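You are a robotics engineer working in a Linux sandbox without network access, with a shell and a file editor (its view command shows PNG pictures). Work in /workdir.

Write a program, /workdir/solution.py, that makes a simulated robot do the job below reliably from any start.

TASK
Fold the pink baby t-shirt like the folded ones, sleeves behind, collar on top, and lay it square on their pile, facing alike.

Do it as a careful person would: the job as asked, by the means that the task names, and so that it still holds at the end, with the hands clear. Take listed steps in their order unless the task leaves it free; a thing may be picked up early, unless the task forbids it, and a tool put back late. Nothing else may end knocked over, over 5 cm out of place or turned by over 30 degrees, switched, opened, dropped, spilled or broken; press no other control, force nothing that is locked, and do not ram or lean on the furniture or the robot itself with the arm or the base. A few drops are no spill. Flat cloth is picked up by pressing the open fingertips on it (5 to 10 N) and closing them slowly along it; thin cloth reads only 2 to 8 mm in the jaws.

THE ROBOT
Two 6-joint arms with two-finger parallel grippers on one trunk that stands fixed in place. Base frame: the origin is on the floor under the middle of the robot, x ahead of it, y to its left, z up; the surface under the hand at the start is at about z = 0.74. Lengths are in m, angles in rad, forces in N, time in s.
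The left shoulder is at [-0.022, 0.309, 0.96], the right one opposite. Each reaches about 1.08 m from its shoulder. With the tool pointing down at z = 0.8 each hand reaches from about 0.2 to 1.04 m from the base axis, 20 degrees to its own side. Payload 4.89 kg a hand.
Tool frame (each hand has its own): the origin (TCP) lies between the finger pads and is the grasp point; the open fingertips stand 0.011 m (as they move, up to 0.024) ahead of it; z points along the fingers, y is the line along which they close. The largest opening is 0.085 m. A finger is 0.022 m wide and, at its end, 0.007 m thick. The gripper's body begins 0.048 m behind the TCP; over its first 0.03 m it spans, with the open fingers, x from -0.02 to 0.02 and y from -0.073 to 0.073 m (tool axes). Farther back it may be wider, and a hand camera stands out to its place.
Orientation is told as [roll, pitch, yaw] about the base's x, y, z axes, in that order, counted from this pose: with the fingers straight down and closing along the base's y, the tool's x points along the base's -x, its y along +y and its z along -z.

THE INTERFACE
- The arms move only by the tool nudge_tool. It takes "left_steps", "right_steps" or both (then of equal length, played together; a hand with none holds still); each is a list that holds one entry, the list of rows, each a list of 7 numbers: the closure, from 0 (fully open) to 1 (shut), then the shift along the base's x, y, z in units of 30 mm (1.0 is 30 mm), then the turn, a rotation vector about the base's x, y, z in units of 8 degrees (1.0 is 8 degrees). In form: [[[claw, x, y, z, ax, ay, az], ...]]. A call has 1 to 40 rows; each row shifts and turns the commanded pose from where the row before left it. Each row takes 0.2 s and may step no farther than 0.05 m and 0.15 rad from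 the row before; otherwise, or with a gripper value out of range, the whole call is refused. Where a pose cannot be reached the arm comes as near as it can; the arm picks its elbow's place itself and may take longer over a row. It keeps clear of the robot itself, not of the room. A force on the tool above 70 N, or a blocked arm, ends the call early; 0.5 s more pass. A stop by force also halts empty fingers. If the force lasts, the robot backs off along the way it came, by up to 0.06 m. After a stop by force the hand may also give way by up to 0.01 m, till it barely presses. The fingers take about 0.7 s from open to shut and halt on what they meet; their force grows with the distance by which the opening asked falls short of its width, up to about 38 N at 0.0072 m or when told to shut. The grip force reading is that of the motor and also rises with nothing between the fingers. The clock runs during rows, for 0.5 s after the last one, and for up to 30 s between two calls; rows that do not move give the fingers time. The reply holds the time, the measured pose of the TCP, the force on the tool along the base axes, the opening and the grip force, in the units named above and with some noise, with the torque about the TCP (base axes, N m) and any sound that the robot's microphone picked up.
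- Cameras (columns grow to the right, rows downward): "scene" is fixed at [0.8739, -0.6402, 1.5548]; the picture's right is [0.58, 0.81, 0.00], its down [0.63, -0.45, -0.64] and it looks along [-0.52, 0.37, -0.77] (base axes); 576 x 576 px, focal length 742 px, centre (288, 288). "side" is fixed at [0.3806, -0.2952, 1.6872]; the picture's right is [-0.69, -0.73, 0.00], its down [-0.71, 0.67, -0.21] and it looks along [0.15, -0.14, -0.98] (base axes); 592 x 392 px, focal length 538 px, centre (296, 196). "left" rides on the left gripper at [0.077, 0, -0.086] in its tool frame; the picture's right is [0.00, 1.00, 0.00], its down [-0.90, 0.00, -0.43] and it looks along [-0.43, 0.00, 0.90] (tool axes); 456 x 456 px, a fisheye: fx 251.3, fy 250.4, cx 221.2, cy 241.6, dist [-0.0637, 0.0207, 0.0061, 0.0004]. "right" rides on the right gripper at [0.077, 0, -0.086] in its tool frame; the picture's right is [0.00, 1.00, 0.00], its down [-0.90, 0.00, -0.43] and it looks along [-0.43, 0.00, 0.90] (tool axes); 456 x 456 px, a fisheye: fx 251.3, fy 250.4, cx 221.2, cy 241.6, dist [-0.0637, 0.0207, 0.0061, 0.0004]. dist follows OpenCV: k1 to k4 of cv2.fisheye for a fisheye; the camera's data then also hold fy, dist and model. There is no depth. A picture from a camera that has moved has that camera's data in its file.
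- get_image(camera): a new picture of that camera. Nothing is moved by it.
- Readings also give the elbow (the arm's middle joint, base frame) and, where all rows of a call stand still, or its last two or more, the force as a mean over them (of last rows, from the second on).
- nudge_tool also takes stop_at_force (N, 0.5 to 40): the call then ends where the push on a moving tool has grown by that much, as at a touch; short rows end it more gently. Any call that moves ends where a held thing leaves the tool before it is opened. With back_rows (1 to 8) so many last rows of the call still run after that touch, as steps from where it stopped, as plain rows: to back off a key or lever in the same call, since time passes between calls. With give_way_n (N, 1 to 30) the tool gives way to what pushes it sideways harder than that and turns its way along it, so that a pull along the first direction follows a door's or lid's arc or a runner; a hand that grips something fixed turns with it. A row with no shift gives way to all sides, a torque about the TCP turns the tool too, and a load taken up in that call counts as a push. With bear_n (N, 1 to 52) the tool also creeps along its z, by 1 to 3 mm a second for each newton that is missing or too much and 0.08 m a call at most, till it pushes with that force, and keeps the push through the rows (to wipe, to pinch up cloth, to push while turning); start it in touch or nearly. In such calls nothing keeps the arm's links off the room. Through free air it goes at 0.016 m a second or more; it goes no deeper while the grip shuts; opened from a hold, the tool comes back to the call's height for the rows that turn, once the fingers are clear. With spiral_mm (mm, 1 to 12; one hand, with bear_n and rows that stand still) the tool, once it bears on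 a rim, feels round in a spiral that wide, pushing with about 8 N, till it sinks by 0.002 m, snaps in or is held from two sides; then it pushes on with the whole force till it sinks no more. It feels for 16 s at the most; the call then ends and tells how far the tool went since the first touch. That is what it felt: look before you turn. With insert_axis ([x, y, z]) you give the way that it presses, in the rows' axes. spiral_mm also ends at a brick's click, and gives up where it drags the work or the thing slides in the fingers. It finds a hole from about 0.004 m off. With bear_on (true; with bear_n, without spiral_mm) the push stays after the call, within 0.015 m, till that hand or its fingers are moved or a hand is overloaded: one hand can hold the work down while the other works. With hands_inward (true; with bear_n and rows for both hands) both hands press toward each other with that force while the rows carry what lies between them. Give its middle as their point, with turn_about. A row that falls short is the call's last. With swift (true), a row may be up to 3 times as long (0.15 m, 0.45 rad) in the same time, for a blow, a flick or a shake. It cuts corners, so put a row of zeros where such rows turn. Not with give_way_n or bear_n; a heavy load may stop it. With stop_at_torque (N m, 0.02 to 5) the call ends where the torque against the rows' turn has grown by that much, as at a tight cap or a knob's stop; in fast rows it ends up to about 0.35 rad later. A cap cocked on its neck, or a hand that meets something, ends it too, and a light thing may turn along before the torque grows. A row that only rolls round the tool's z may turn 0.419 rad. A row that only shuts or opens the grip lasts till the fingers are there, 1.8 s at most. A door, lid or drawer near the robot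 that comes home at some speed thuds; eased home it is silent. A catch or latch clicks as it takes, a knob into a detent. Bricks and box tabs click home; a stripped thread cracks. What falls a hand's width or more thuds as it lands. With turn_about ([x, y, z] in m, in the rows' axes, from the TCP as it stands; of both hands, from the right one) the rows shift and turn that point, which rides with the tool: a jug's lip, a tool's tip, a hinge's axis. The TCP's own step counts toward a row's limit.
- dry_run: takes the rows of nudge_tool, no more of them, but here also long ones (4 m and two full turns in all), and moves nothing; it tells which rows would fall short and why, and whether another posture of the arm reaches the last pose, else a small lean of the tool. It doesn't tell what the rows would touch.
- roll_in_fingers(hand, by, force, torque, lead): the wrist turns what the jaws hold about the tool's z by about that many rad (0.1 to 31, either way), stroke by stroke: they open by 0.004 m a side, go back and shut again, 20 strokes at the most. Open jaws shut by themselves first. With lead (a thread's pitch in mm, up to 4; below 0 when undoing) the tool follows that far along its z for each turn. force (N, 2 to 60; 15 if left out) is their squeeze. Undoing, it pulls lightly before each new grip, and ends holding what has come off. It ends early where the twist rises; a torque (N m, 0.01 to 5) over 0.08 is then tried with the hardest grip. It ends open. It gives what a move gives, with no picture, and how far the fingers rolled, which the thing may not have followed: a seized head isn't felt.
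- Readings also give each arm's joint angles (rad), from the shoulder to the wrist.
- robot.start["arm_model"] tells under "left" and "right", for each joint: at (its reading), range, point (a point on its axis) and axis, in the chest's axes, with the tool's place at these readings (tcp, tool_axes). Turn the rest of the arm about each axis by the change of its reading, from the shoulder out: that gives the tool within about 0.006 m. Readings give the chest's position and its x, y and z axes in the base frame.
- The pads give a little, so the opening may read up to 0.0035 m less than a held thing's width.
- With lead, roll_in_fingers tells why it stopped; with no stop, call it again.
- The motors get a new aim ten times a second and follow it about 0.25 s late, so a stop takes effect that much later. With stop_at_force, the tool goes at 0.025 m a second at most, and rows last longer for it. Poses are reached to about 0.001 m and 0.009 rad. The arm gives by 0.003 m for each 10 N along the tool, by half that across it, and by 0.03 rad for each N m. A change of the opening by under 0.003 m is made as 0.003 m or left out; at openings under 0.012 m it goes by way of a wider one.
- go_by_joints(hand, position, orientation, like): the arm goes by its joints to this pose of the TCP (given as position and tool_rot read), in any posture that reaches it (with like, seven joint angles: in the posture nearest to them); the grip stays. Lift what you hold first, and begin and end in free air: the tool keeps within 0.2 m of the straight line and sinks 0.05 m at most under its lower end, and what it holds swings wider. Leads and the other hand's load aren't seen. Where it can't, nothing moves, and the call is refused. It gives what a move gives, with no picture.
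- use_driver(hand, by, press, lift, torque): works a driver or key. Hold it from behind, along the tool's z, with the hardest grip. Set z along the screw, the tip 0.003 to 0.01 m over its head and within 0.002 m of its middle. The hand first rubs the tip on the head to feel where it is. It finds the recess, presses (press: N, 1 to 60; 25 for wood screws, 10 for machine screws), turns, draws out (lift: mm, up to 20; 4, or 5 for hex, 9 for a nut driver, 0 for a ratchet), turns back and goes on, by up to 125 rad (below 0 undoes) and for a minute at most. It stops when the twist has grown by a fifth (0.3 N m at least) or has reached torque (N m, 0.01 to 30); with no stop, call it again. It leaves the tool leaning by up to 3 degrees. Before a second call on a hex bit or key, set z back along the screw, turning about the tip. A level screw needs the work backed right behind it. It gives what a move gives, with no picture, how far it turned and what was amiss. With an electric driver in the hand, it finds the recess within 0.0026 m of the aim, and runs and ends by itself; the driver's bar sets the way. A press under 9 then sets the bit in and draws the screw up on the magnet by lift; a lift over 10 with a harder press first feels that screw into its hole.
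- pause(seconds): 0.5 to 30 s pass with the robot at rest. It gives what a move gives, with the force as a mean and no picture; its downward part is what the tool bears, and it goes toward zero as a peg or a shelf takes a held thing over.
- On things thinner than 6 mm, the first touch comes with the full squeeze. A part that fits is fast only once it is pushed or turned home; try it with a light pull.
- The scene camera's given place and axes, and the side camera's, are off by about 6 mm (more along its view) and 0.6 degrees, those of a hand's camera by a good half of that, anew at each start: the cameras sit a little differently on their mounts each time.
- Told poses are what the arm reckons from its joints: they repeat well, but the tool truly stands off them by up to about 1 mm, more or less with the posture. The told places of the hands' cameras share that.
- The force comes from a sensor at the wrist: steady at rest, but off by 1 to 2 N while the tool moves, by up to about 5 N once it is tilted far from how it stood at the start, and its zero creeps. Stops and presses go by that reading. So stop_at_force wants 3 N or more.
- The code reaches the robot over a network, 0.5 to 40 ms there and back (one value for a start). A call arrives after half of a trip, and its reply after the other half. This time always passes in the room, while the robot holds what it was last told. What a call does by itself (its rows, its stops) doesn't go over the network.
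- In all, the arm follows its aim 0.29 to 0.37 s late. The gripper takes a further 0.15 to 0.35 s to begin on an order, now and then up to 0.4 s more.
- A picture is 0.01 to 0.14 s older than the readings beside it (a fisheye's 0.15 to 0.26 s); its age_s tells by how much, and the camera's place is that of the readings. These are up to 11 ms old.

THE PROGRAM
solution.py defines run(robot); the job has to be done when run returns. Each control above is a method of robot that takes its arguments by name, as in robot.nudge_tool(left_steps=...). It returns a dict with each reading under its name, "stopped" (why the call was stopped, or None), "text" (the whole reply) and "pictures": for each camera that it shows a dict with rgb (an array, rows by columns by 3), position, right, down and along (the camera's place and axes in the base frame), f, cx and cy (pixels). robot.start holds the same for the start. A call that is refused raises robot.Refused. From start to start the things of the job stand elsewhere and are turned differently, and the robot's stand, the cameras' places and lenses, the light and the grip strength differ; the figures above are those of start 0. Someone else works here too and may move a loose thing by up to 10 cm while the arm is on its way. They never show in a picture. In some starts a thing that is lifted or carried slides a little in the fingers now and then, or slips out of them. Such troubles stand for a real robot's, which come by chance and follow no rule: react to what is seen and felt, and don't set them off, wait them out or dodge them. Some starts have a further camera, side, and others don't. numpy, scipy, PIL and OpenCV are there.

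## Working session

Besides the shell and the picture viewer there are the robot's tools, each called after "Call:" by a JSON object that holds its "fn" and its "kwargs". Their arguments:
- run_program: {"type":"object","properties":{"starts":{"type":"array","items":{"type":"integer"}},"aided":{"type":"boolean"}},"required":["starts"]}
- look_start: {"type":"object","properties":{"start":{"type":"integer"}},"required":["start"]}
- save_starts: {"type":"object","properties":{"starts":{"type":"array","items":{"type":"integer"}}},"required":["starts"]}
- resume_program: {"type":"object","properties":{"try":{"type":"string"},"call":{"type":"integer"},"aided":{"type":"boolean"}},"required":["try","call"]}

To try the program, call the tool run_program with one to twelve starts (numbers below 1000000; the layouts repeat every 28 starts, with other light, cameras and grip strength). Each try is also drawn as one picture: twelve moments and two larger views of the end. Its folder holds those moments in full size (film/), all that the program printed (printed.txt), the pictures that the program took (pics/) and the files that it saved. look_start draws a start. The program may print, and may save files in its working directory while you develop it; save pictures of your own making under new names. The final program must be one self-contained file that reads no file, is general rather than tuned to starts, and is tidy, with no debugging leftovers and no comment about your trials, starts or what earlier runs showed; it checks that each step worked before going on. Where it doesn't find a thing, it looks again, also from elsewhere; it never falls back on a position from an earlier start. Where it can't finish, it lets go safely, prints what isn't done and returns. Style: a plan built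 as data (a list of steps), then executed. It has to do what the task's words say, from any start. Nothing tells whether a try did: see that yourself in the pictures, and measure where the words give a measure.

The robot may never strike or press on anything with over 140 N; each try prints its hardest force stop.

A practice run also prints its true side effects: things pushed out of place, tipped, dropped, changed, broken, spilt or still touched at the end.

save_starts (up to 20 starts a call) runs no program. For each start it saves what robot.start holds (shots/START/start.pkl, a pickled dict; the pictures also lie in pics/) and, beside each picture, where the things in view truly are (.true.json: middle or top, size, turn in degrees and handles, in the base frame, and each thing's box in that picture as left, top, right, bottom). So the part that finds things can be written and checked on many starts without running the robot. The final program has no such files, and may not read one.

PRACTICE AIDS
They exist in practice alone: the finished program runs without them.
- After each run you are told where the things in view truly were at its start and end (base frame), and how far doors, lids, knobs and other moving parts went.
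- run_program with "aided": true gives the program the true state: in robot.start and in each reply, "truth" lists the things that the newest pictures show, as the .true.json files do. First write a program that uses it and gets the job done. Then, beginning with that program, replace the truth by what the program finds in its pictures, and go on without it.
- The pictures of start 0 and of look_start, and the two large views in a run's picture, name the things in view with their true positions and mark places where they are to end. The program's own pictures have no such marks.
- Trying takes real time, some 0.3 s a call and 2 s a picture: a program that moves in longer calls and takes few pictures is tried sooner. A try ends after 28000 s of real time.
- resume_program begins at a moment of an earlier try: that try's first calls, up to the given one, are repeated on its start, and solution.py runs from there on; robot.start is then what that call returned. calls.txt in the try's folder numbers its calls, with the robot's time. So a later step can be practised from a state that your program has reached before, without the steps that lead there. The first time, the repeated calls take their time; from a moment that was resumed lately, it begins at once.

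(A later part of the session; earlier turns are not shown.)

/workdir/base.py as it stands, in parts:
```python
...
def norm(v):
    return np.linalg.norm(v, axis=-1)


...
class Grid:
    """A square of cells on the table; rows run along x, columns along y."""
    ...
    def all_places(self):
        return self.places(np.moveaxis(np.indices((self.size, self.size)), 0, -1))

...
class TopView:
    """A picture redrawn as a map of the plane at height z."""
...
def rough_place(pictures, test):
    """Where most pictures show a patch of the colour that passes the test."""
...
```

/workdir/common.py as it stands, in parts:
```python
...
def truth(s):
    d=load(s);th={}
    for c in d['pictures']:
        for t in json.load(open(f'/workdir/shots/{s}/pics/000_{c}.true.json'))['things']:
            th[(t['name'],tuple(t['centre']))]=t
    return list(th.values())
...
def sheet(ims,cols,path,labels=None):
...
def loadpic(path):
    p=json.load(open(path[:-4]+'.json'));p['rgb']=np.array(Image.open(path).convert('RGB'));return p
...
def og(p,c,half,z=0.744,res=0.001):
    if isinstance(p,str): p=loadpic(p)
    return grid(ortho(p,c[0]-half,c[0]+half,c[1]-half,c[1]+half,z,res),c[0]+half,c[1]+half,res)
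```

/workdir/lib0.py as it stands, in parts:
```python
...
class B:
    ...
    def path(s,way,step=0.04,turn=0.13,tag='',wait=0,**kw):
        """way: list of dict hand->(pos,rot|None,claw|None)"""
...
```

```bash
cd /workdir && cat src/c_move.py src/d_see.py src/debug.py && cat common.py && cat view.py
```

```text
# ------------------------------------------------------------------- motion

ROW_SHIFT, ROW_TURN = 0.030, np.radians(8)     # the units of a row
MOST_TURN = 0.14                               # rad a row
FAST, CARRY, GENTLE = 0.048, 0.040, 0.022      # m a row

# A waypoint: the poses of both hands, the step of the rows that lead there, and rows of rest.
Way = namedtuple("Way", "left right step rest", defaults=(FAST, 0))


def rows_between(start, ways):
    """The poses of both hands, row by row: an array of rows by hands by 6."""
    poses = [np.array(start)]
    for way in ways:
        a, b = poses[-1], np.array([way.left, way.right])
        turn = np.abs(b[:, 3] - a[:, 3]) + norm(b[:, 4:] - a[:, 4:])
        shift = norm(b[:, :3] - a[:, :3]) + TIP * norm(b[:, 4:] - a[:, 4:])
        count = int(np.ceil(max(shift.max() / way.step, turn.max() / MOST_TURN, 1)))
        poses += [a + (b - a) * k / count for k in range(1, count + 1)] + [b] * way.rest
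    return np.array(poses)


class Hands:
    """The two arms, driven by waypoints."""

    def __init__(self, robot):
        self.robot = robot
        self.reading = robot.start
        self.claw = {h: 0.0 if self.opening(h) > 0.012 else 1.0 for h in HANDS}
        self.told = {}

    def opening(self, hand):
        return self.reading[hand + "_opening"]

    def pose(self, hand):
        turn = Rotation.from_euler("xyz", self.reading[hand + "_tool_rot"])
        fingers = turn.apply(-UP)
        lean = fingers[:2] / np.sinc(np.arccos(np.clip(-fingers[2], -1, 1)) / np.pi)
        yaw = (Rotation.from_rotvec([-lean[1], lean[0], 0]) * turn).as_rotvec()[2]
        tip = self.reading[hand + "_position"] + TIP * fingers
        pose = pose_of(tip, tip[2], yaw, lean)
        roll = posture(hand, pose).roll
        pose[3] += wrap(roll) - roll
        return pose

    def poses(self):
        return np.array([self.pose(h) for h in HANDS])

    def call(self, rows, **options):
        steps = {h + "_steps": [np.round(r, 5).tolist()] for h, r in rows.items()}
        try:
            self.reading = self.robot.nudge_tool(**steps, **options)
        except self.robot.Refused as refusal:
            raise Trouble(f"a move was refused: {refusal}")
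        DEBUG and debug_call(self, rows)

    def follow(self, ways):
        """Move both hands through the waypoints, and see that they have arrived."""
        poses = rows_between(self.poses(), ways)
        for first in range(0, len(poses) - 1, 40):
            part = poses[first:first + 41].copy()
            rows = {}
            for i, hand in enumerate(HANDS):
                if np.ptp(poses[:, i], axis=0).max() < 1e-3 and self.claw[hand] == self.told.get(hand):
                    continue
                turn = turn_of(part[:, i])
                tcp = part[:, i, :3] + TIP * turn.apply(UP)
                rows[hand] = np.column_stack([
                    np.full(len(part) - 1, self.claw[hand]), np.diff(tcp, axis=0) / ROW_SHIFT,
                    (turn[1:] * turn[:-1].inv()).as_rotvec() / ROW_TURN])
            if rows:
                self.call(rows)
                self.told = dict(self.claw)
            if norm(self.poses()[:, :3] - part[-1, :, :3]).max() > 0.02:
                raise Trouble(f"the hands did not arrive ({self.reading['stopped']})")

    def picture(self, camera):
        return self.robot.get_image(camera=camera)["pictures"][camera]


# ----------------------------------------------------------------- pictures


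def project(picture, points):
    """The pixels at which a camera sees these points; negative where it doesn't."""
    rel = points - np.array(picture["position"])
    x, y, z = (rel @ np.array(picture[k]) for k in ("right", "down", "along"))
    r = np.hypot(x, y) + 1e-9
    angle = np.arctan2(r, z)
    if picture.get("model") == "fisheye":
        spread = angle * np.polyval(list(picture["dist"][::-1]) + [1.0], angle ** 2)
    else:
        spread = np.tan(np.minimum(angle, 1.0))
    pixels = np.stack([picture["cx"] + picture["f"] * spread * x / r,
                       picture["cy"] + picture.get("fy", picture["f"]) * spread * y / r], -1)
    return np.where(angle[..., None] < 0.95, pixels, -10.0).astype(np.float32)


class Grid:
    """A square of cells on the table; rows run along x, columns along y."""

    def __init__(self, centre, half, cell):
        self.cell = cell
        self.size = int(2 * half / cell)
        self.origin = np.array(centre[:2]) - half

    def places(self, cells):
        return self.origin + self.cell * np.asarray(cells)

    def all_places(self):
        return self.places(np.moveaxis(np.indices((self.size, self.size)), 0, -1))

    def sample(self, image, places, outside=0.0):
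        cells = np.moveaxis((places - self.origin) / self.cell, -1, 0)
        return ndimage.map_coordinates(np.asarray(image, np.float32), cells, order=1, cval=outside)


class TopView:
    """A picture redrawn as a map of the plane at height z."""

    def __init__(self, picture, grid, z):
        self.grid = grid
        places = grid.all_places()
        pixels = project(picture, np.dstack([places, np.full(places.shape[:2], z)]))
        rgb = cv2.GaussianBlur(picture["rgb"].astype(np.float32), (0, 0), 0.7)
        self.rgb = cv2.remap(rgb, pixels, None, cv2.INTER_LINEAR) + 1.0
        self.bright = self.rgb.mean(-1)
        self.red = np.log(self.rgb[..., 0] / self.rgb[..., 1])
        self.blue = np.log(self.rgb[..., 2] / self.rgb[..., 1])


def blobs(mask, cell, least):
    """The connected parts of a mask with at least that area, the largest first."""
    labels, count = ndimage.label(mask)
    areas = np.bincount(labels.ravel(), minlength=count + 1)[1:] * cell ** 2
    return [labels == k + 1 for k in np.argsort(-areas) if areas[k] >= least]


def rough_place(pictures, test):
    """Where most pictures show a patch of the colour that passes the test."""
    grid = Grid((0.75, 0.0), 0.75, 0.005)
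    votes = sum(ndimage.binary_opening(test(TopView(p, grid, TABLE_Z + 0.04)), iterations=2).astype(float)
                for p in pictures)
    votes = ndimage.uniform_filter(votes, 25)
    if votes.max() < 0.2:
        return None
    return grid.places(np.argwhere(blobs(votes > 0.7 * votes.max(), grid.cell, 0)[0]).mean(0))


def plainly_pink(view):
    return (view.bright > 70) & (view.red > 0.17) & (view.red < 0.6) & (view.blue > -0.02) & (view.blue < view.red)


def plainly_green(view):
    return (view.bright > 80) & (view.red < -0.07) & (view.blue < 0.03) & (view.blue > view.red - 0.03)


import time as _time
DEBUG = True
_T0 = _time.time()
def debug_call(hands, rows):
    L = hands.reading
    n = len(next(iter(rows.values())))
    print(f"   call {n} rows t={L['time_s']} wall={_time.time()-_T0:.0f}", *[f"| {h[0]} {np.round(hands.pose(h),3).tolist()} Fz={L[h+'_contact_force'][2]} o={L[h+'_opening']}" for h in HANDS], L['stopped'] or '')
    if L['stopped'] or 'short' in L['text']: print('   TEXT', [l for l in L['text'].split('\n') if not l.startswith(('left','right','chest','time'))])
    for t in L.get('truth') or []:
        if t['name'].startswith('pink'): hands.truth = t
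import pickle,json,numpy as np,cv2
from PIL import Image
def load(s): return pickle.load(open(f'/workdir/shots/{s}/start.pkl','rb'))
def truth(s):
    d=load(s);th={}
    for c in d['pictures']:
        for t in json.load(open(f'/workdir/shots/{s}/pics/000_{c}.true.json'))['things']:
            th[(t['name'],tuple(t['centre']))]=t
    return list(th.values())
def proj(p,P):
    P=np.asarray(P,float)-np.array(p['position'])
    x=P@np.array(p['right']);y=P@np.array(p['down']);z=P@np.array(p['along'])
    if p.get('model')=='fisheye':
        r=np.hypot(x,y)+1e-12;th=np.arctan2(r,z);k=p['dist']
        td=th*(1+k[0]*th**2+k[1]*th**4+k[2]*th**6+k[3]*th**8)
        return np.stack([p['cx']+p['f']*td*x/r,p['cy']+p['fy']*td*y/r],-1),th<1.2
    return np.stack([p['cx']+p['f']*x/z,p['cy']+p.get('fy',p['f'])*y/z],-1),z>0
def ortho(p,x0,x1,y0,y1,z,res):
    xs=np.arange(x1,x0,-res);ys=np.arange(y1,y0,-res)
    X,Y=np.meshgrid(xs,ys,indexing='ij')
    uv,ok=proj(p,np.stack([X,Y,np.full_like(X,z)],-1))
    uv[~ok]=-10
    return cv2.remap(np.ascontiguousarray(p['rgb']),uv[...,0].astype('f4'),uv[...,1].astype('f4'),cv2.INTER_CUBIC)
def sheet(ims,cols,path,labels=None):
    h=max(i.shape[0] for i in ims);w=max(i.shape[1] for i in ims)
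    rows=(len(ims)+cols-1)//cols
    S=np.zeros((rows*h,cols*w,3),'u1')
    for k,i in enumerate(ims):
        i=np.ascontiguousarray(i).copy()
        if i.ndim==2:i=np.dstack([i]*3)
        if labels: cv2.putText(i,str(labels[k]),(4,16),0,0.5,(255,255,0),1)
        S[k//cols*h:k//cols*h+i.shape[0],k%cols*w:k%cols*w+i.shape[1]]=i
    Image.fromarray(S).save(path)
def loadpic(path):
    p=json.load(open(path[:-4]+'.json'));p['rgb']=np.array(Image.open(path).convert('RGB'));return p
def grid(o,x1,y1,res,step=0.05):
    o=o.copy()
    for x in np.arange(np.floor(x1/step)*step,x1-o.shape[0]*res,-step):
        v=int((x1-x)/res);cv2.line(o,(0,v),(6,v),(255,0,0));cv2.putText(o,f'{x:.2f}',(8,v+4),0,.35,(255,0,0),1)
    for y in np.arange(np.floor(y1/step)*step,y1-o.shape[1]*res,-step):
        u=int((y1-y)/res);cv2.line(o,(u,o.shape[0]-6),(u,o.shape[0]),(255,0,0));cv2.putText(o,f'{y:.2f}',(u-14,o.shape[0]-9),0,.35,(255,0,0),1)
    return o
def og(p,c,half,z=0.744,res=0.001):
    if isinstance(p,str): p=loadpic(p)
    return grid(ortho(p,c[0]-half,c[0]+half,c[1]-half,c[1]+half,z,res),c[0]+half,c[1]+half,res)
import sys,glob
from common import *
run=glob.glob(f'/workdir/runs/{int(sys.argv[1]):03d}_*')[0]
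sz=int(sys.argv[2]) if len(sys.argv)>2 else 400
f=sorted(glob.glob(run+'/pics/*.png'));f=[x for x in f if '/000_' not in x]
if len(sys.argv)>3: f=eval('f['+sys.argv[3]+']')
def fit(x):
    a=np.array(Image.open(x).convert('RGB'));k=sz/max(a.shape[:2]);return cv2.resize(a,None,fx=k,fy=k,interpolation=cv2.INTER_AREA)
sheet([fit(x) for x in f],min(len(f),1600//sz),'/workdir/tmp/a.png',[x.split('/')[-1][:-4] for x in f])
```

```bash
cd /workdir && cat lib0.py && cat solution.py | tail -50 && ls runs/012_start0 runs/012_start0/pics && ls runs/0{04,05,06,07,08,09,10,11}*/pics | head -120
```

```text
import numpy as np, time
from scipy.spatial.transform import Rotation as Rot
HANDS=('left','right')
class B:
    def __init__(s,robot):
        s.r=robot; s.last=robot.start; s.claw={h:(0.0 if s.last[h+'_opening']>0.08 else (1.0 if s.last[h+'_opening']<0.015 else 1-s.last[h+'_opening']/0.085)) for h in HANDS}
        s.truth=s.last.get('truth'); s.t0=time.time()
    def pos(s,h): return np.array(s.last[h+'_position'])
    def rot(s,h): return Rot.from_euler('xyz',s.last[h+'_tool_rot'])
    def note(s,tag):
        L=s.last
        print(f"{tag} t={L['time_s']} wall={time.time()-s.t0:.0f}",*[f"| {h[0]} {L[h+'_position']} {L[h+'_tool_rot']} F{L[h+'_contact_force']} o={L[h+'_opening']} g={L[h+'_grip_force']}" for h in HANDS],L['stopped'])
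    def keep(s,r):
        if 'left_position' in r: s.last=r
        if r.get('truth'): s.truth=r['truth']
        return r
    def send(s,rows,tag='',**kw):
        n=len(next(iter(rows.values())))
        for i in range(0,n,40):
            r=s.keep(s.r.nudge_tool(**{h+'_steps':[[[float(v) for v in x] for x in R[i:i+40]]] for h,R in rows.items()},**kw))
            s.note(tag)
            if r['stopped']: print(r['text'][:400]); break
        return r
    def path(s,way,step=0.04,turn=0.13,tag='',wait=0,**kw):
        """way: list of dict hand->(pos,rot|None,claw|None)"""
        hs=[h for h in HANDS if any(h in w for w in way)]
        cur={h:(s.pos(h),s.rot(h),s.claw[h]) for h in hs}; rows={h:[] for h in hs}
        for w in way:
            tg={}
            for h in hs:
                p,R,c=(list(w.get(h,()))+[None]*3)[:3]
                if R is not None and not isinstance(R,Rot): R=Rot.from_euler('z',R) if np.isscalar(R) else Rot.from_euler('xyz',R)
                tg[h]=(cur[h][0] if p is None else np.array(p,float),cur[h][1] if R is None else R,cur[h][2] if c is None else c)
            n=max(w.get('n',1),*[int(np.ceil(max(np.linalg.norm(tg[h][0]-cur[h][0])/w.get('step',step),(tg[h][1]*cur[h][1].inv()).magnitude()/turn))) for h in hs])
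            for h in hs:
                d=(tg[h][0]-cur[h][0])/n/0.03; a=(tg[h][1]*cur[h][1].inv()).as_rotvec()/n/np.radians(8)
                for k in range(n): rows[h].append([cur[h][2]+(tg[h][2]-cur[h][2])*(k+1)/n,*d,*a])
            cur=tg
        for h in hs:
            s.claw[h]=cur[h][2]; rows[h]+=[[cur[h][2],0,0,0,0,0,0]]*wait
        return s.send(rows,tag,**kw)
    def go(s,step=0.04,tag='',n=1,wait=0,kw={},**t): return s.path([dict(t,n=n)],step=step,tag=tag,wait=wait,**kw)
    def pic(s,*cs):
        out=[]
        for c in cs:
            r=s.r.get_image(camera=c)
            if r.get('truth'): s.truth=r['truth']
            out.append(r['pictures'][c])
        return out
    def shirt(s):
        for t in s.truth or []:
            if t['name'].startswith('pink'): return t
def blobs(mask, cell, least):
    """The connected parts of a mask with at least that area, the largest first."""
    labels, count = ndimage.label(mask)
    areas = np.bincount(labels.ravel(), minlength=count + 1)[1:] * cell ** 2
    return [labels == k + 1 for k in np.argsort(-areas) if areas[k] >= least]


def rough_place(pictures, test):
    """Where most pictures show a patch of the colour that passes the test."""
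    grid = Grid((0.75, 0.0), 0.75, 0.005)
    votes = sum(ndimage.binary_opening(test(TopView(p, grid, TABLE_Z + 0.04)), iterations=2).astype(float)
                for p in pictures)
    votes = ndimage.uniform_filter(votes, 25)
    if votes.max() < 0.2:
        return None
    return grid.places(np.argwhere(blobs(votes > 0.7 * votes.max(), grid.cell, 0)[0]).mean(0))


def plainly_pink(view):
    return (view.bright > 70) & (view.red > 0.17) & (view.red < 0.6) & (view.blue > -0.02) & (view.blue < view.red)


def plainly_green(view):
    return (view.bright > 80) & (view.red < -0.07) & (view.blue < 0.03) & (view.blue > view.red - 0.03)


import time as _time
DEBUG = True
_T0 = _time.time()
def debug_call(hands, rows):
    L = hands.reading
    n = len(next(iter(rows.values())))
    print(f"   call {n} rows t={L['time_s']} wall={_time.time()-_T0:.0f}", *[f"| {h[0]} {np.round(hands.pose(h),3).tolist()} Fz={L[h+'_contact_force'][2]} o={L[h+'_opening']}" for h in HANDS], L['stopped'] or '')
    if L['stopped'] or 'short' in L['text']: print('   TEXT', [l for l in L['text'].split('\n') if not l.startswith(('left','right','chest','time'))])
    for t in L.get('truth') or []:
        if t['name'].startswith('pink'): hands.truth = t
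def look_pose(hand, place, z, height, aside=0.0):
    yaw=heading(place-BASE[hand][:2])
    for back in np.arange(0.0,0.2,0.01):
        pose=pose_of(place+(0.04-back)*unit(yaw)+aside*left_of(unit(yaw)), z+height-0.11, yaw)
        if posture(hand,pose).spare>0.01: break
    return pose
def run(robot):
    H=Hands(robot)
    P=[p for k,p in robot.start['pictures'].items()]
    a=rough_place(P,plainly_pink);g=rough_place(P,plainly_green)
    H.follow([Way(look_pose('left',g,.8,.38,0.12),PARK['right'])]);H.picture('left')
    H.follow([Way(look_pose('left',g,.8,.27),PARK['right'])]);H.picture('left')
    H.follow([Way(PARK['left'],look_pose('right',a,.74,.44))]);H.picture('right')
    H.follow([Way(PARK['left'],look_pose('right',a,.74,.29))]);H.picture('right')
runs/012_start0:
calls.txt
film
film.png
pics
printed.txt
solution.py

runs/012_start0/pics:
000_left.json
000_left.png
000_right.json
000_right.png
000_scene.json
000_scene.png
000_side.json
000_side.png
002_left.json
002_left.png
004_left.json
004_left.png
007_right.json
007_right.png
009_right.json
009_right.png
runs/004_start9/pics:
000_left.json
000_left.png
000_right.json
000_right.png
000_scene.json
000_scene.png
000_side.json
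000_side.png
002_left.json
002_left.png
003_right.json
003_right.png
007_right.json
007_right.png
011_right.json
011_right.png
013_right.json
013_right.png
014_scene.json
014_scene.png
015_side.json
015_side.png
017_right.json
017_right.png
018_scene.json
018_scene.png
019_side.json
019_side.png
020_left.json
020_left.png

runs/005_start9/pics:
000_left.json
000_left.png
000_right.json
000_right.png
000_scene.json
000_scene.png
000_side.json
000_side.png
008_scene.json
008_scene.png
010_scene.json
010_scene.png
012_scene.json
012_scene.png
013_left.json
013_left.png
014_right.json
014_right.png

runs/006_start9/pics:
015_scene.json
015_scene.png
017_scene.json
017_scene.png
021_scene.json
021_scene.png
022_right.json
022_right.png

runs/007_start9/pics:
026_right.json
026_right.png
030_scene.json
030_scene.png
036_scene.json
036_scene.png
037_right.json
037_right.png

runs/008_start9/pics:
041_scene.json
041_scene.png
044_right.json
044_right.png
050_scene.json
050_scene.png
053_right.json
053_right.png
059_scene.json
059_scene.png
062_right.json
062_right.png
063_scene.json
063_scene.png

runs/009_start9/pics:
043_scene.json
043_scene.png
045_scene.json
045_scene.png
050_right.json
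050_right.png
051_scene.json
051_scene.png

runs/010_start9/pics:
056_scene.json
056_scene.png
062_right.json
062_right.png
063_scene.json
063_scene.png
068_scene.json
068_scene.png
069_side.json
069_side.png
071_scene.json
071_scene.png
073_scene.json
073_scene.png
076_left.json
076_left.png
077_scene.json
077_scene.png

runs/011_start9/pics:
073_scene.json
```

```bash
cd /workdir && cat > tmp/v1.py <<'E'
import sys,glob
sys.path.insert(0,'/workdir')
from common import *
ims=[];lab=[]
for s in [0,1,4,6,7,10,11,12,14,18,21,22]:
    f=[x for x in sorted(glob.glob(f'runs/012_start{s}/pics/*.png')) if '/000_' not in x]
    k=int(sys.argv[1])
    ims.append(cv2.resize(np.array(Image.open(f[k]).convert('RGB')),(380,380),interpolation=cv2.INTER_AREA));lab.append(f'{s} {f[k].split("/")[-1]}')
sheet(ims,4,'tmp/a.png',lab)
E
python tmp/v1.py 1
```

```text
(no output)
```

View /workdir/tmp/a.png

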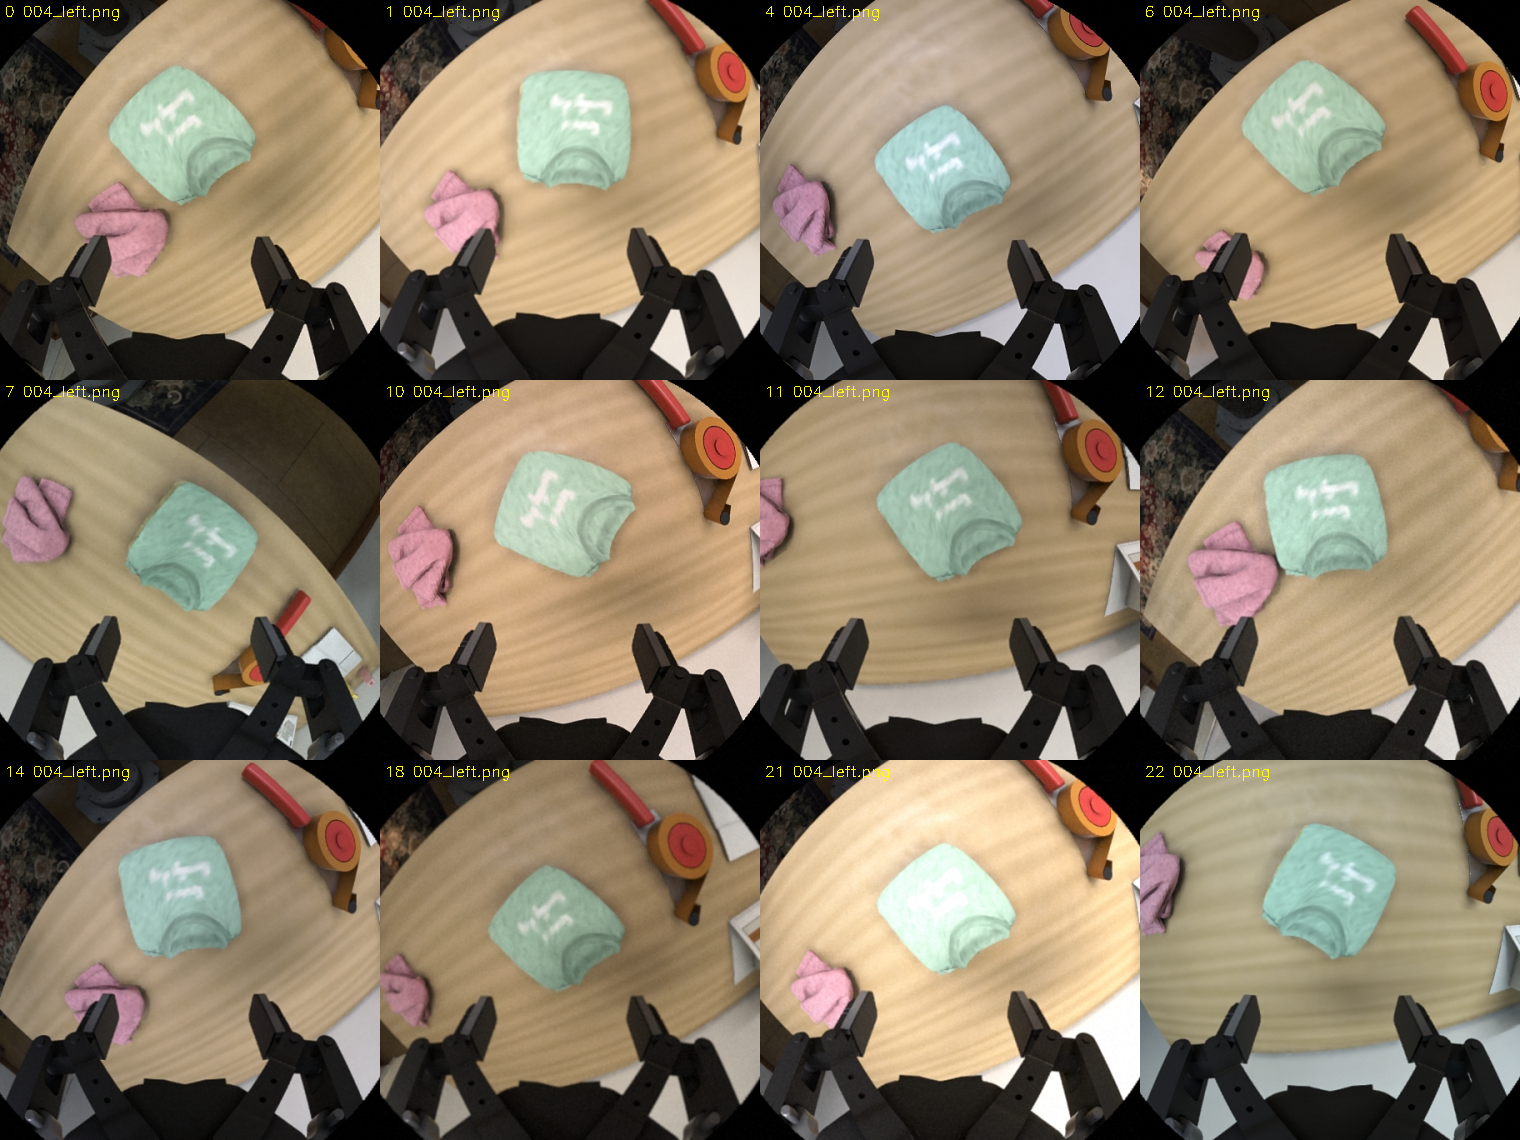

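```bash
cd /workdir && python tmp/v1.py 2 && cp tmp/a.png tmp/b.png && python tmp/v1.py 3
```

```text
(no output)
```

View /workdir/tmp/b.png

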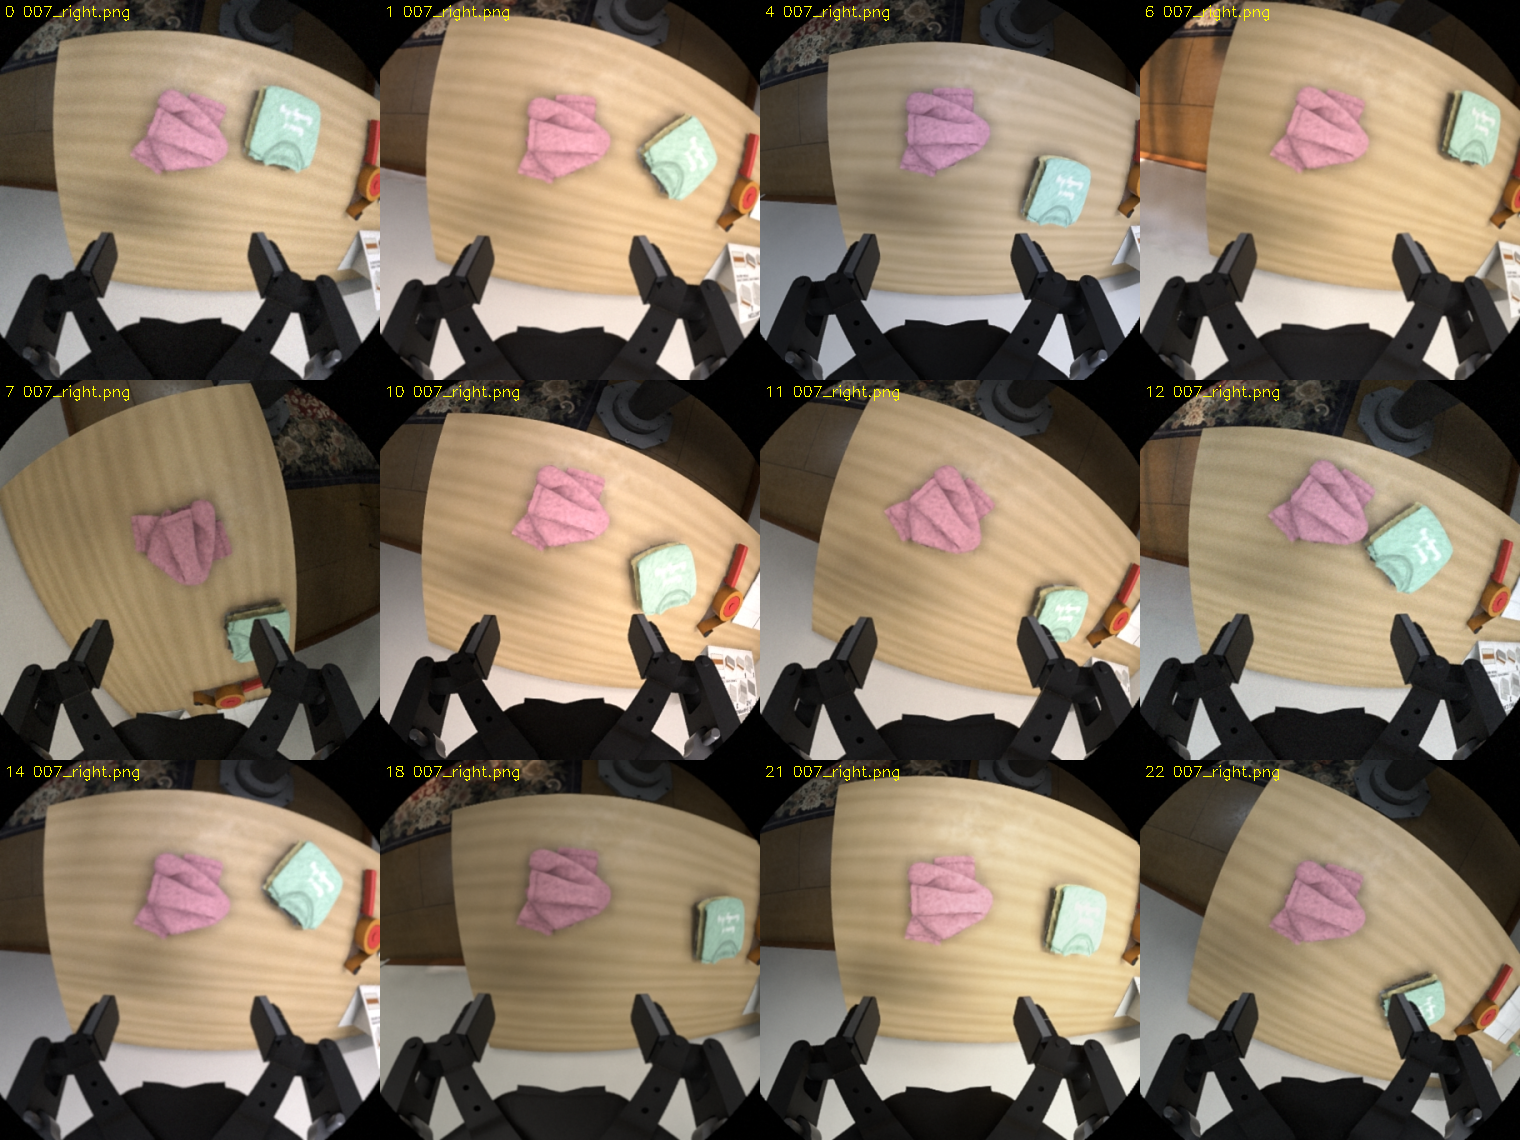

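```bash
cd /workdir && cat > tmp/v2.py <<'E'
import sys,glob
sys.path.insert(0,'/workdir')
from common import *
ims=[];lab=[]
for s in [0,1,4,6,7,10,11,12]:
    f=[x for x in sorted(glob.glob(f'runs/012_start{s}/pics/*.png')) if '/000_' not in x]
    t=[t for t in truth(s) if t['name'].startswith('pink')][0]
    ims.append(og(f[3],t['centre'],0.16,0.745,0.0008));lab.append(f'{s}')
    if s==0: print(t)
sheet(ims,4,'tmp/a.png',lab)
E
python tmp/v2.py
```

```text
{'name': 'pink baby t-shirt', 'centre': [0.663, -0.352, 0.76], 'corners': [[0.565, -0.393, 0.759], [0.713, -0.464, 0.749], [0.737, -0.344, 0.752], [0.586, -0.272, 0.744]], 'top_z': 0.798, 'own_corners': [[0.597, -0.389, 0.741], [0.647, -0.428, 0.744], [0.704, -0.456, 0.741], [0.597, -0.271, 0.743]], 'lies_open': 0.28, 'neck': [0.692, -0.365, 0.741], 'box': [163, 110, 271, 233]}
```

View /workdir/tmp/a.png

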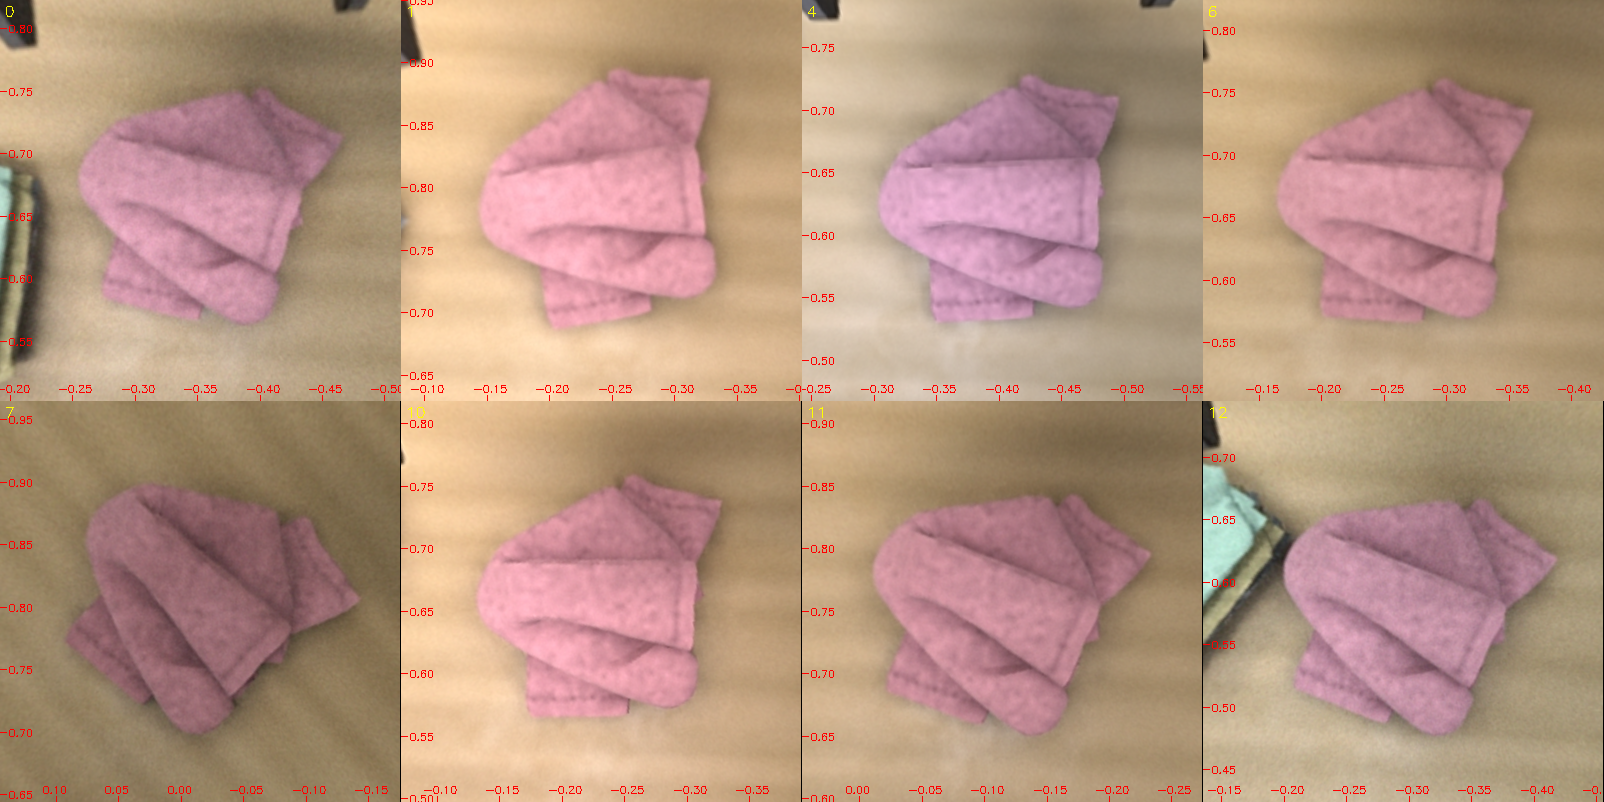

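```bash
cd /workdir && cat > tmp/v3.py <<'E'
import sys,glob
sys.path.insert(0,'/workdir')
from common import *
from base import *
fs=['005_start9/pics/014_right','006_start9/pics/022_right','007_start9/pics/026_right','007_start9/pics/037_right','009_start9/pics/050_right','010_start9/pics/062_right','010_start9/pics/076_left']+[x[5:-4] for x in sorted(glob.glob('runs/011_start9/pics/*t.png'))]
ims=[];lab=[]
for f in fs:
    p=loadpic('runs/'+f+'.png')
    c=rough_place([p],plainly_pink)
    print(f,np.round(p['position'],2),c)
    if c is None: continue
    ims.append(og(p,c,0.25,0.745,0.00125));lab.append(f[:3]+f[-10:])
sheet(ims[:8],4,'tmp/a.png',lab)
for s in [0,1,4,6,7,10,11,12,14,18,21,22]:
    f=[x for x in sorted(glob.glob(f'runs/012_start{s}/pics/*.png')) if '/000_' not in x]
    T=truth(s);a=np.array([t for t in T if t['name'].startswith('pink')][0]['centre']);g=np.array([t for t in T if 'pile' in t['name'] or 'folded' in t['name']][0]['centre'])
    out=[]
    for k,c in ((1,g),(2,a)):
        G=Grid(c,0.25,0.004);v=TopView(loadpic(f[k]),G,0.76);r=norm(G.all_places()-c[:2])
        for m in (r<0.04,(r>0.15)&(r<0.22)):
            out+=['%5.2f %5.2f %3.0f |'%tuple(np.median(x[m]) for x in (v.red,v.blue,v.bright))]
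    print(s,*out)
E
python tmp/v3.py
```

```text
005_start9/pics/014_right [ 0.62 -0.15  1.24] [ 0.63018586 -0.14112421]
006_start9/pics/022_right [ 0.58 -0.12  1.11] [ 0.6252229  -0.13245694]
007_start9/pics/026_right [ 0.71 -0.17  0.85] [ 0.67521978 -0.18813187]
007_start9/pics/037_right [ 0.63 -0.12  1.11] [ 0.66376627 -0.13892764]
009_start9/pics/050_right [ 0.65 -0.17  1.07] [ 0.66918985 -0.16602921]
010_start9/pics/062_right [ 0.65 -0.17  1.07] [ 0.67238298 -0.18867553]
010_start9/pics/076_left [0.7  0.4  0.97] [0.72533046 0.22889368]
011_start9/pics/076_right [ 0.86 -0.35  0.91] [ 0.78442804 -0.21771218]
0 -0.16 -0.13 194 |  0.15 -0.27 151 |  0.32  0.12 187 |  0.12 -0.22 160 |
1 -0.14 -0.11 213 |  0.16 -0.25 172 |  0.35  0.08 198 |  0.17 -0.25 179 |
4 -0.19 -0.01 205 |  0.12 -0.17 160 |  0.29  0.18 169 |  0.10 -0.16 142 |
6 -0.14 -0.13 189 |  0.16 -0.27 148 |  0.34  0.07 191 |  0.15 -0.27 174 |Traceback (most recent call last):
  File "/workdir/tmp/v3.py", line 16, in <module>
    T=truth(s);a=np.array([t for t in T if t['name'].startswith('pink')][0]['centre']);g=np.array([t for t in T if 'pile' in t['name'] or 'folded' in t['name']][0]['centre'])
                                                                                                  ~~~~~~~~~~~~~~~~~~~~~~~~~~~~~~~~~~~~~~~~~~~~~~~~~~~~~~~~~~~~~~^^^
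IndexError: list index out of range
```

View /workdir/tmp/a.png

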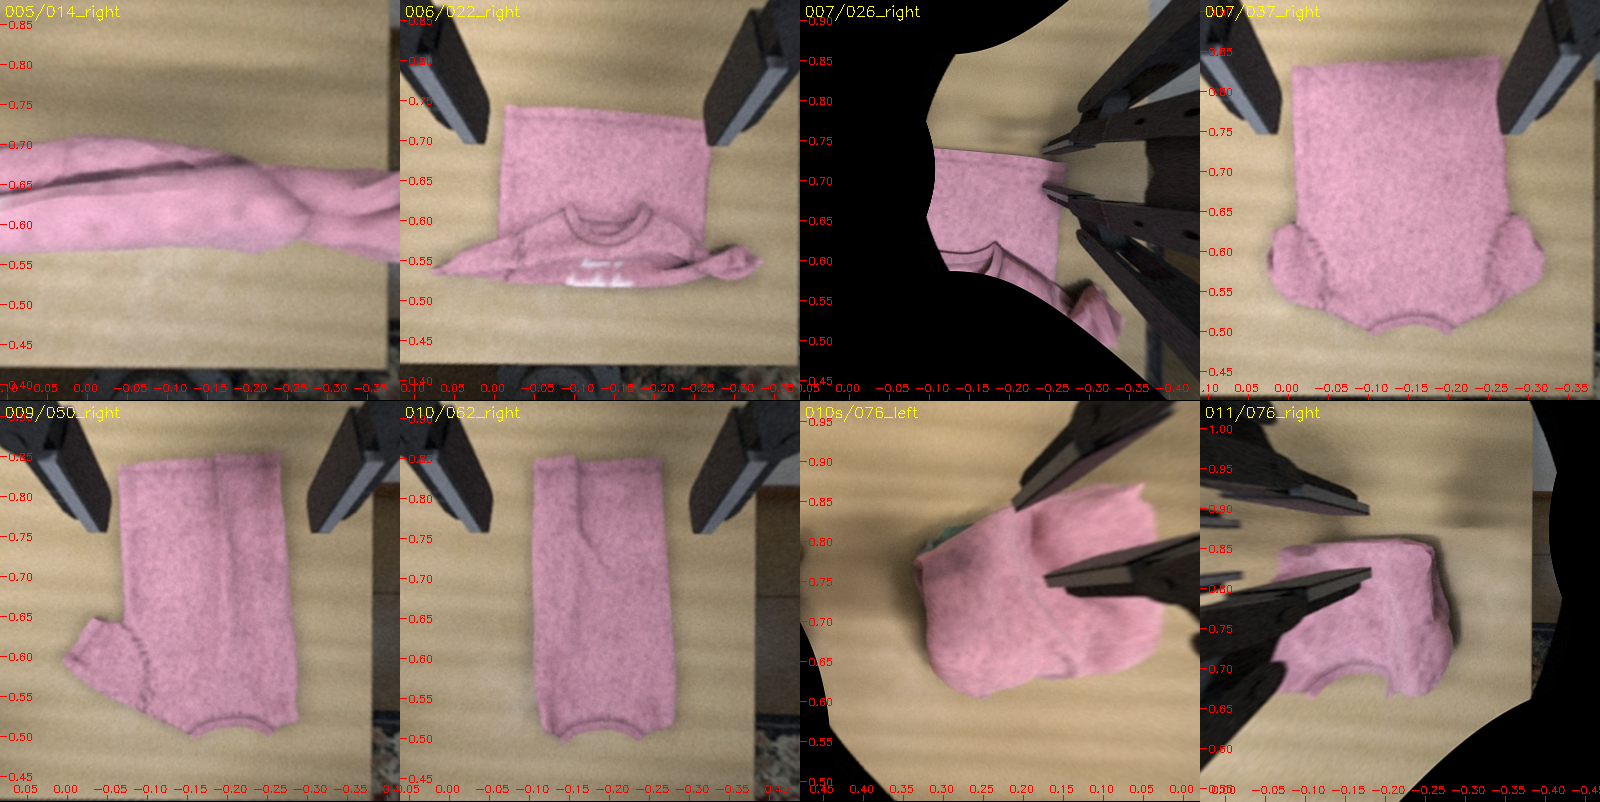

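```bash
cd /workdir && python - <<'E'
from common import *
for s in (0,7):
  for t in truth(s): print(s,t)
E
```

```text
0 {'name': 'pink baby t-shirt', 'centre': [0.663, -0.352, 0.76], 'corners': [[0.565, -0.393, 0.759], [0.713, -0.464, 0.749], [0.737, -0.344, 0.752], [0.586, -0.272, 0.744]], 'top_z': 0.798, 'own_corners': [[0.597, -0.389, 0.741], [0.647, -0.428, 0.744], [0.704, -0.456, 0.741], [0.597, -0.271, 0.743]], 'lies_open': 0.28, 'neck': [0.692, -0.365, 0.741], 'box': [163, 110, 271, 233]}
0 {'name': 'folded baby t-shirt', 'centre': [0.608, -0.139, 0.79], 'size': [0.163, 0.178, 0.02], 'yaw': -92.0, 'tilt': 0, 'foot_top_z': [0.78, 0.8], 'box': [75, 212, 197, 336]}
0 {'name': 'folded baby t-shirt', 'centre': [0.609, -0.148, 0.77], 'size': [0.163, 0.178, 0.02], 'yaw': -91.0, 'tilt': 0, 'foot_top_z': [0.758, 0.782], 'box': [128, 212, 202, 333]}
0 {'name': 'folded baby t-shirt', 'centre': [0.615, -0.144, 0.75], 'size': [0.163, 0.178, 0.02], 'yaw': -94.0, 'tilt': 0, 'foot_top_z': [0.738, 0.762]}
7 {'name': 'pink baby t-shirt', 'centre': [0.805, -0.015, 0.76], 'corners': [[0.699, -0.009, 0.759], [0.801, -0.138, 0.749], [0.875, -0.041, 0.751], [0.771, 0.091, 0.744]], 'top_z': 0.798, 'own_corners': [[0.73, -0.02, 0.741], [0.758, -0.077, 0.744], [0.797, -0.127, 0.741], [0.782, 0.086, 0.743]], 'lies_open': 0.27, 'neck': [0.826, -0.04, 0.741], 'box': [255, 123, 349, 197]}
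```

```bash
cd /workdir && for r in 005 006 007 009 010 011; do echo "=== $r"; sed -n '/^def run/,$p' runs/${r}_start9/solution.py; done; sed -n '/^def pinch/,/^def run/p' runs/011_start9/solution.py | head -40
```

```text
=== 005
def run(robot):
    b=B(robot); D=np.radians
    L=[0.561,0.012];R=[0.703,-0.126]
    b.go(left=([*L,0.86],D(-5),0.5),right=([*R,0.86],D(-27),0.5))
    b.go(left=([*L,0.769],),right=([*R,0.769],),step=0.02)
    b.go(left=(None,None,.5),right=(None,None,.5),n=3,kw=dict(bear_n=7))
    b.go(left=(None,None,1.0),right=(None,None,1.0),n=6,wait=2,kw=dict(bear_n=7))
    b.path([dict(left=([0.57,0.03,0.85],),right=([0.70,-0.14,0.85],)),dict(left=([0.62,0.10,1.15],D(-90)),right=([0.62,-0.20,1.15],D(-90)))],wait=3)
    b.pic('scene');print(b.shirt())
    b.go(left=([0.62,0.12,1.15],),right=([0.62,-0.22,1.15],),wait=2)
    b.pic('scene');print(b.shirt())
    b.go(left=([0.62,0.13,1.15],),right=([0.62,-0.23,1.15],),wait=2)
    b.pic('scene','left','right');print(b.shirt())
=== 006
def run(robot):
    b=B(robot); D=np.radians
    def both(x,z,w=0.19,y=-0.12,**k): return dict(left=([x,y+w,z],),right=([x,y-w,z],),**k)
    b.path([both(0.83,1.06)],wait=3)
    b.pic('scene');print(b.shirt())
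    b.path([both(0.83,1.0),both(0.62,0.80),both(0.54,0.775)],step=0.025)
    b.pic('scene');print(b.shirt())
    b.go(left=(None,None,.5),right=(None,None,.5),n=2,wait=2)
    b.path([both(0.54,0.86),dict(left=([0.5,0.3,1.0],0.0),right=([0.63,-0.12,1.0],[0,0.3,0],0))])
    b.pic('scene','right');print(b.shirt())
=== 007
def run(robot):
    b=B(robot); D=np.radians
    L=[0.742-0.012,-0.012-0.016];R=[0.724-0.010,-0.268+0.018]
    b.go(left=([*L,0.83],D(-90),0.55),right=([*R,0.83],D(-90),0.55))
    b.go(left=([*L,0.767],),right=([*R,0.767],),step=0.02)
    b.pic('right')
    b.go(left=(None,None,1.0),right=(None,None,1.0),n=6,wait=1,kw=dict(bear_n=6))
    def both(x,z,w=0.112,y=-0.13,**k): return dict(left=([x,y+w,z],),right=([x,y-w,z],),**k)
    b.path([both(0.70,0.82),both(0.50,1.14)],wait=3)
    b.pic('scene');print(b.shirt())
    b.path([both(0.47,1.08),both(0.74,0.81),both(0.82,0.775)],step=0.03)
    b.go(left=(None,None,.5),right=(None,None,.5),n=2,wait=1)
    b.path([both(0.82,0.86),dict(left=([0.5,0.3,1.0],0.0),right=([0.68,-0.12,1.0],[0,0.3,0],0))])
    b.pic('scene','right');print(b.shirt())
=== 009
def run(robot):
    b=B(robot); D=np.radians
    O=np.array([.837,-.131]);a=np.array([-.998,-.061]);n=np.array([-.061,.998]);yaw=.061
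    def P(s,t,h): return np.array([*(O+a*s+n*t),0.764+h])
    def both(t,h,c=None,**k): return dict(right=(P(0.02,t,h),yaw,c),left=(P(0.303,t,h),yaw,c),**k)
    def pinch(t):
        b.path([both(t,0.08,0.6),both(t,0.003,step=0.025)])
        b.send({h:[[c,0,0,-0.002,0,0,0] for c in (.6,.6,.6,.7,.8,.9,1,1,1,1)] for h in HANDS},bear_n=7); b.claw=dict(left=1,right=1)
    def look():
        b.path([dict(left=([0.45,0.15,1.0],0.0,0),right=([0.70,-0.17,0.97],[0,0.3,0],0))]); b.pic('right')
    b.go(left=([0.52,-0.1,0.95],),right=([0.8,-0.2,0.95],))
    pinch(-0.078)
    b.path([both(-0.06,0.06),both(0.07,0.23)],wait=2);b.pic('scene')
    b.path([both(0.07,0.19),both(-0.08,0.035),both(-0.12,0.006)],step=0.025);b.pic('scene')
    b.go(left=(None,None,.65),right=(None,None,.65),n=1)
    b.path([both(-0.125,0.08)]); look(); b.pic('scene'); print(b.shirt())
=== 010
def run(robot):
    b=B(robot); D=np.radians
    F=dict(O=np.array([.846,-.192]),yaw=.045)
    def P(s,t,h):
        y=F['yaw'];a=-np.array([np.cos(y),np.sin(y)]);n=np.array([-np.sin(y),np.cos(y)])
        return np.array([*(F['O']+a*s+n*t),0.764+h])
    def both(t,h,c=None,**k): return dict(right=(P(0.02,t,h),F['yaw'],c),left=(P(0.303,t,h),F['yaw'],c),**k)
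    def shut(c0=.6):
        b.send({h:[[c,0,0,-0.002,0,0,0] for c in (c0,c0,c0,.7,.8,.9,1,1,1,1)] for h in HANDS},bear_n=7); b.claw=dict(left=1,right=1)
    def look(p=[0.70,-0.17,0.97]):
        b.path([dict(left=([0.45,0.15,1.0],0.0,0),right=(p,[0,0.3,0],0))]); b.pic('right')
    b.path([dict(left=([0.52,-0.1,0.9],),right=([0.8,-0.12,0.9],)),both(.08,0.06,0.6),both(.08,0.003,step=0.025)])
    shut()
    b.path([both(0.065,0.05),both(0.02,0.11),both(-0.03,0.135)],step=.025,wait=2);b.pic('scene')
    b.path([both(-0.025,0.11),both(0.06,0.025),both(0.085,0.006)],step=0.02)
    b.go(left=(None,None,.65),right=(None,None,.65),n=1)
    b.path([both(0.09,0.08)]); look(); b.pic('scene'); print(b.shirt())
    def cross(s,h,c=None,w=0.06,**k):
        out={}
        for hand,sg in (('left',1),('right',-1)):
            R=Rot.from_euler('z',F['yaw']-sg*np.pi/2)*Rot.from_euler('y',-D(15))
            out[hand]=(P(s,sg*w+0.002,h-0.024)+R.apply([0,0,0.024])+[0,0,0.003],R,c)
        return dict(out,**k)
    b.path([cross(.168,0.15,.55,w=.1),cross(.168,0.05,.55),cross(.168,0.007,step=.02)])
    shut(.55)
    b.path([cross(.168,.22)],step=.03,wait=2); b.pic('scene','side')
    F.update(O=np.array([.739,.24]),yaw=D(23))
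    b.path([cross(.075,.27)],step=.03,wait=3); b.pic('scene')
    b.path([cross(.075,.215),cross(-.06,.085),cross(-.085,.07)],step=.02); b.pic('scene')
    b.go(left=(None,None,.6),right=(None,None,.6),n=1)
    b.path([cross(-.09,.15),dict(left=([0.75,0.24,1.0],[0,0.3,0],0),right=([.6,-.2,1.0],0.0,0))]); b.pic('left','scene'); print(b.shirt())
=== 011
def run(robot):
    b=B(robot); D=np.radians
    F=dict(O=np.array([.846,-.192]),yaw=.045)
    def P(s,t,h):
        y=F['yaw'];a=-np.array([np.cos(y),np.sin(y)]);n=np.array([-np.sin(y),np.cos(y)])
        return np.array([*(F['O']+a*s+n*t),0.764+h])
    def cross(s,h,c=None,w=0.06,**k):
        out={}
        for hand,sg in (('left',1),('right',-1)):
            R=Rot.from_euler('z',F['yaw']-sg*np.pi/2)*Rot.from_euler('y',-D(15))
            out[hand]=(P(s,sg*w+0.002,h-0.024)+R.apply([0,0,0.024])+[0,0,0.003],R,c)
        return dict(out,**k)
    b.path([cross(.168,.16),cross(.03,.03),cross(-.005,.008)],step=.02); b.pic('scene')
    b.go(left=(None,None,.6),right=(None,None,.6),n=1)
    b.path([cross(-.01,.08),dict(left=([0.5,0.24,1.0],0.0,0),right=([.8,-.2,0.95],[0,0.2,0],0))]); b.pic('right','scene','side'); print(b.shirt())
```

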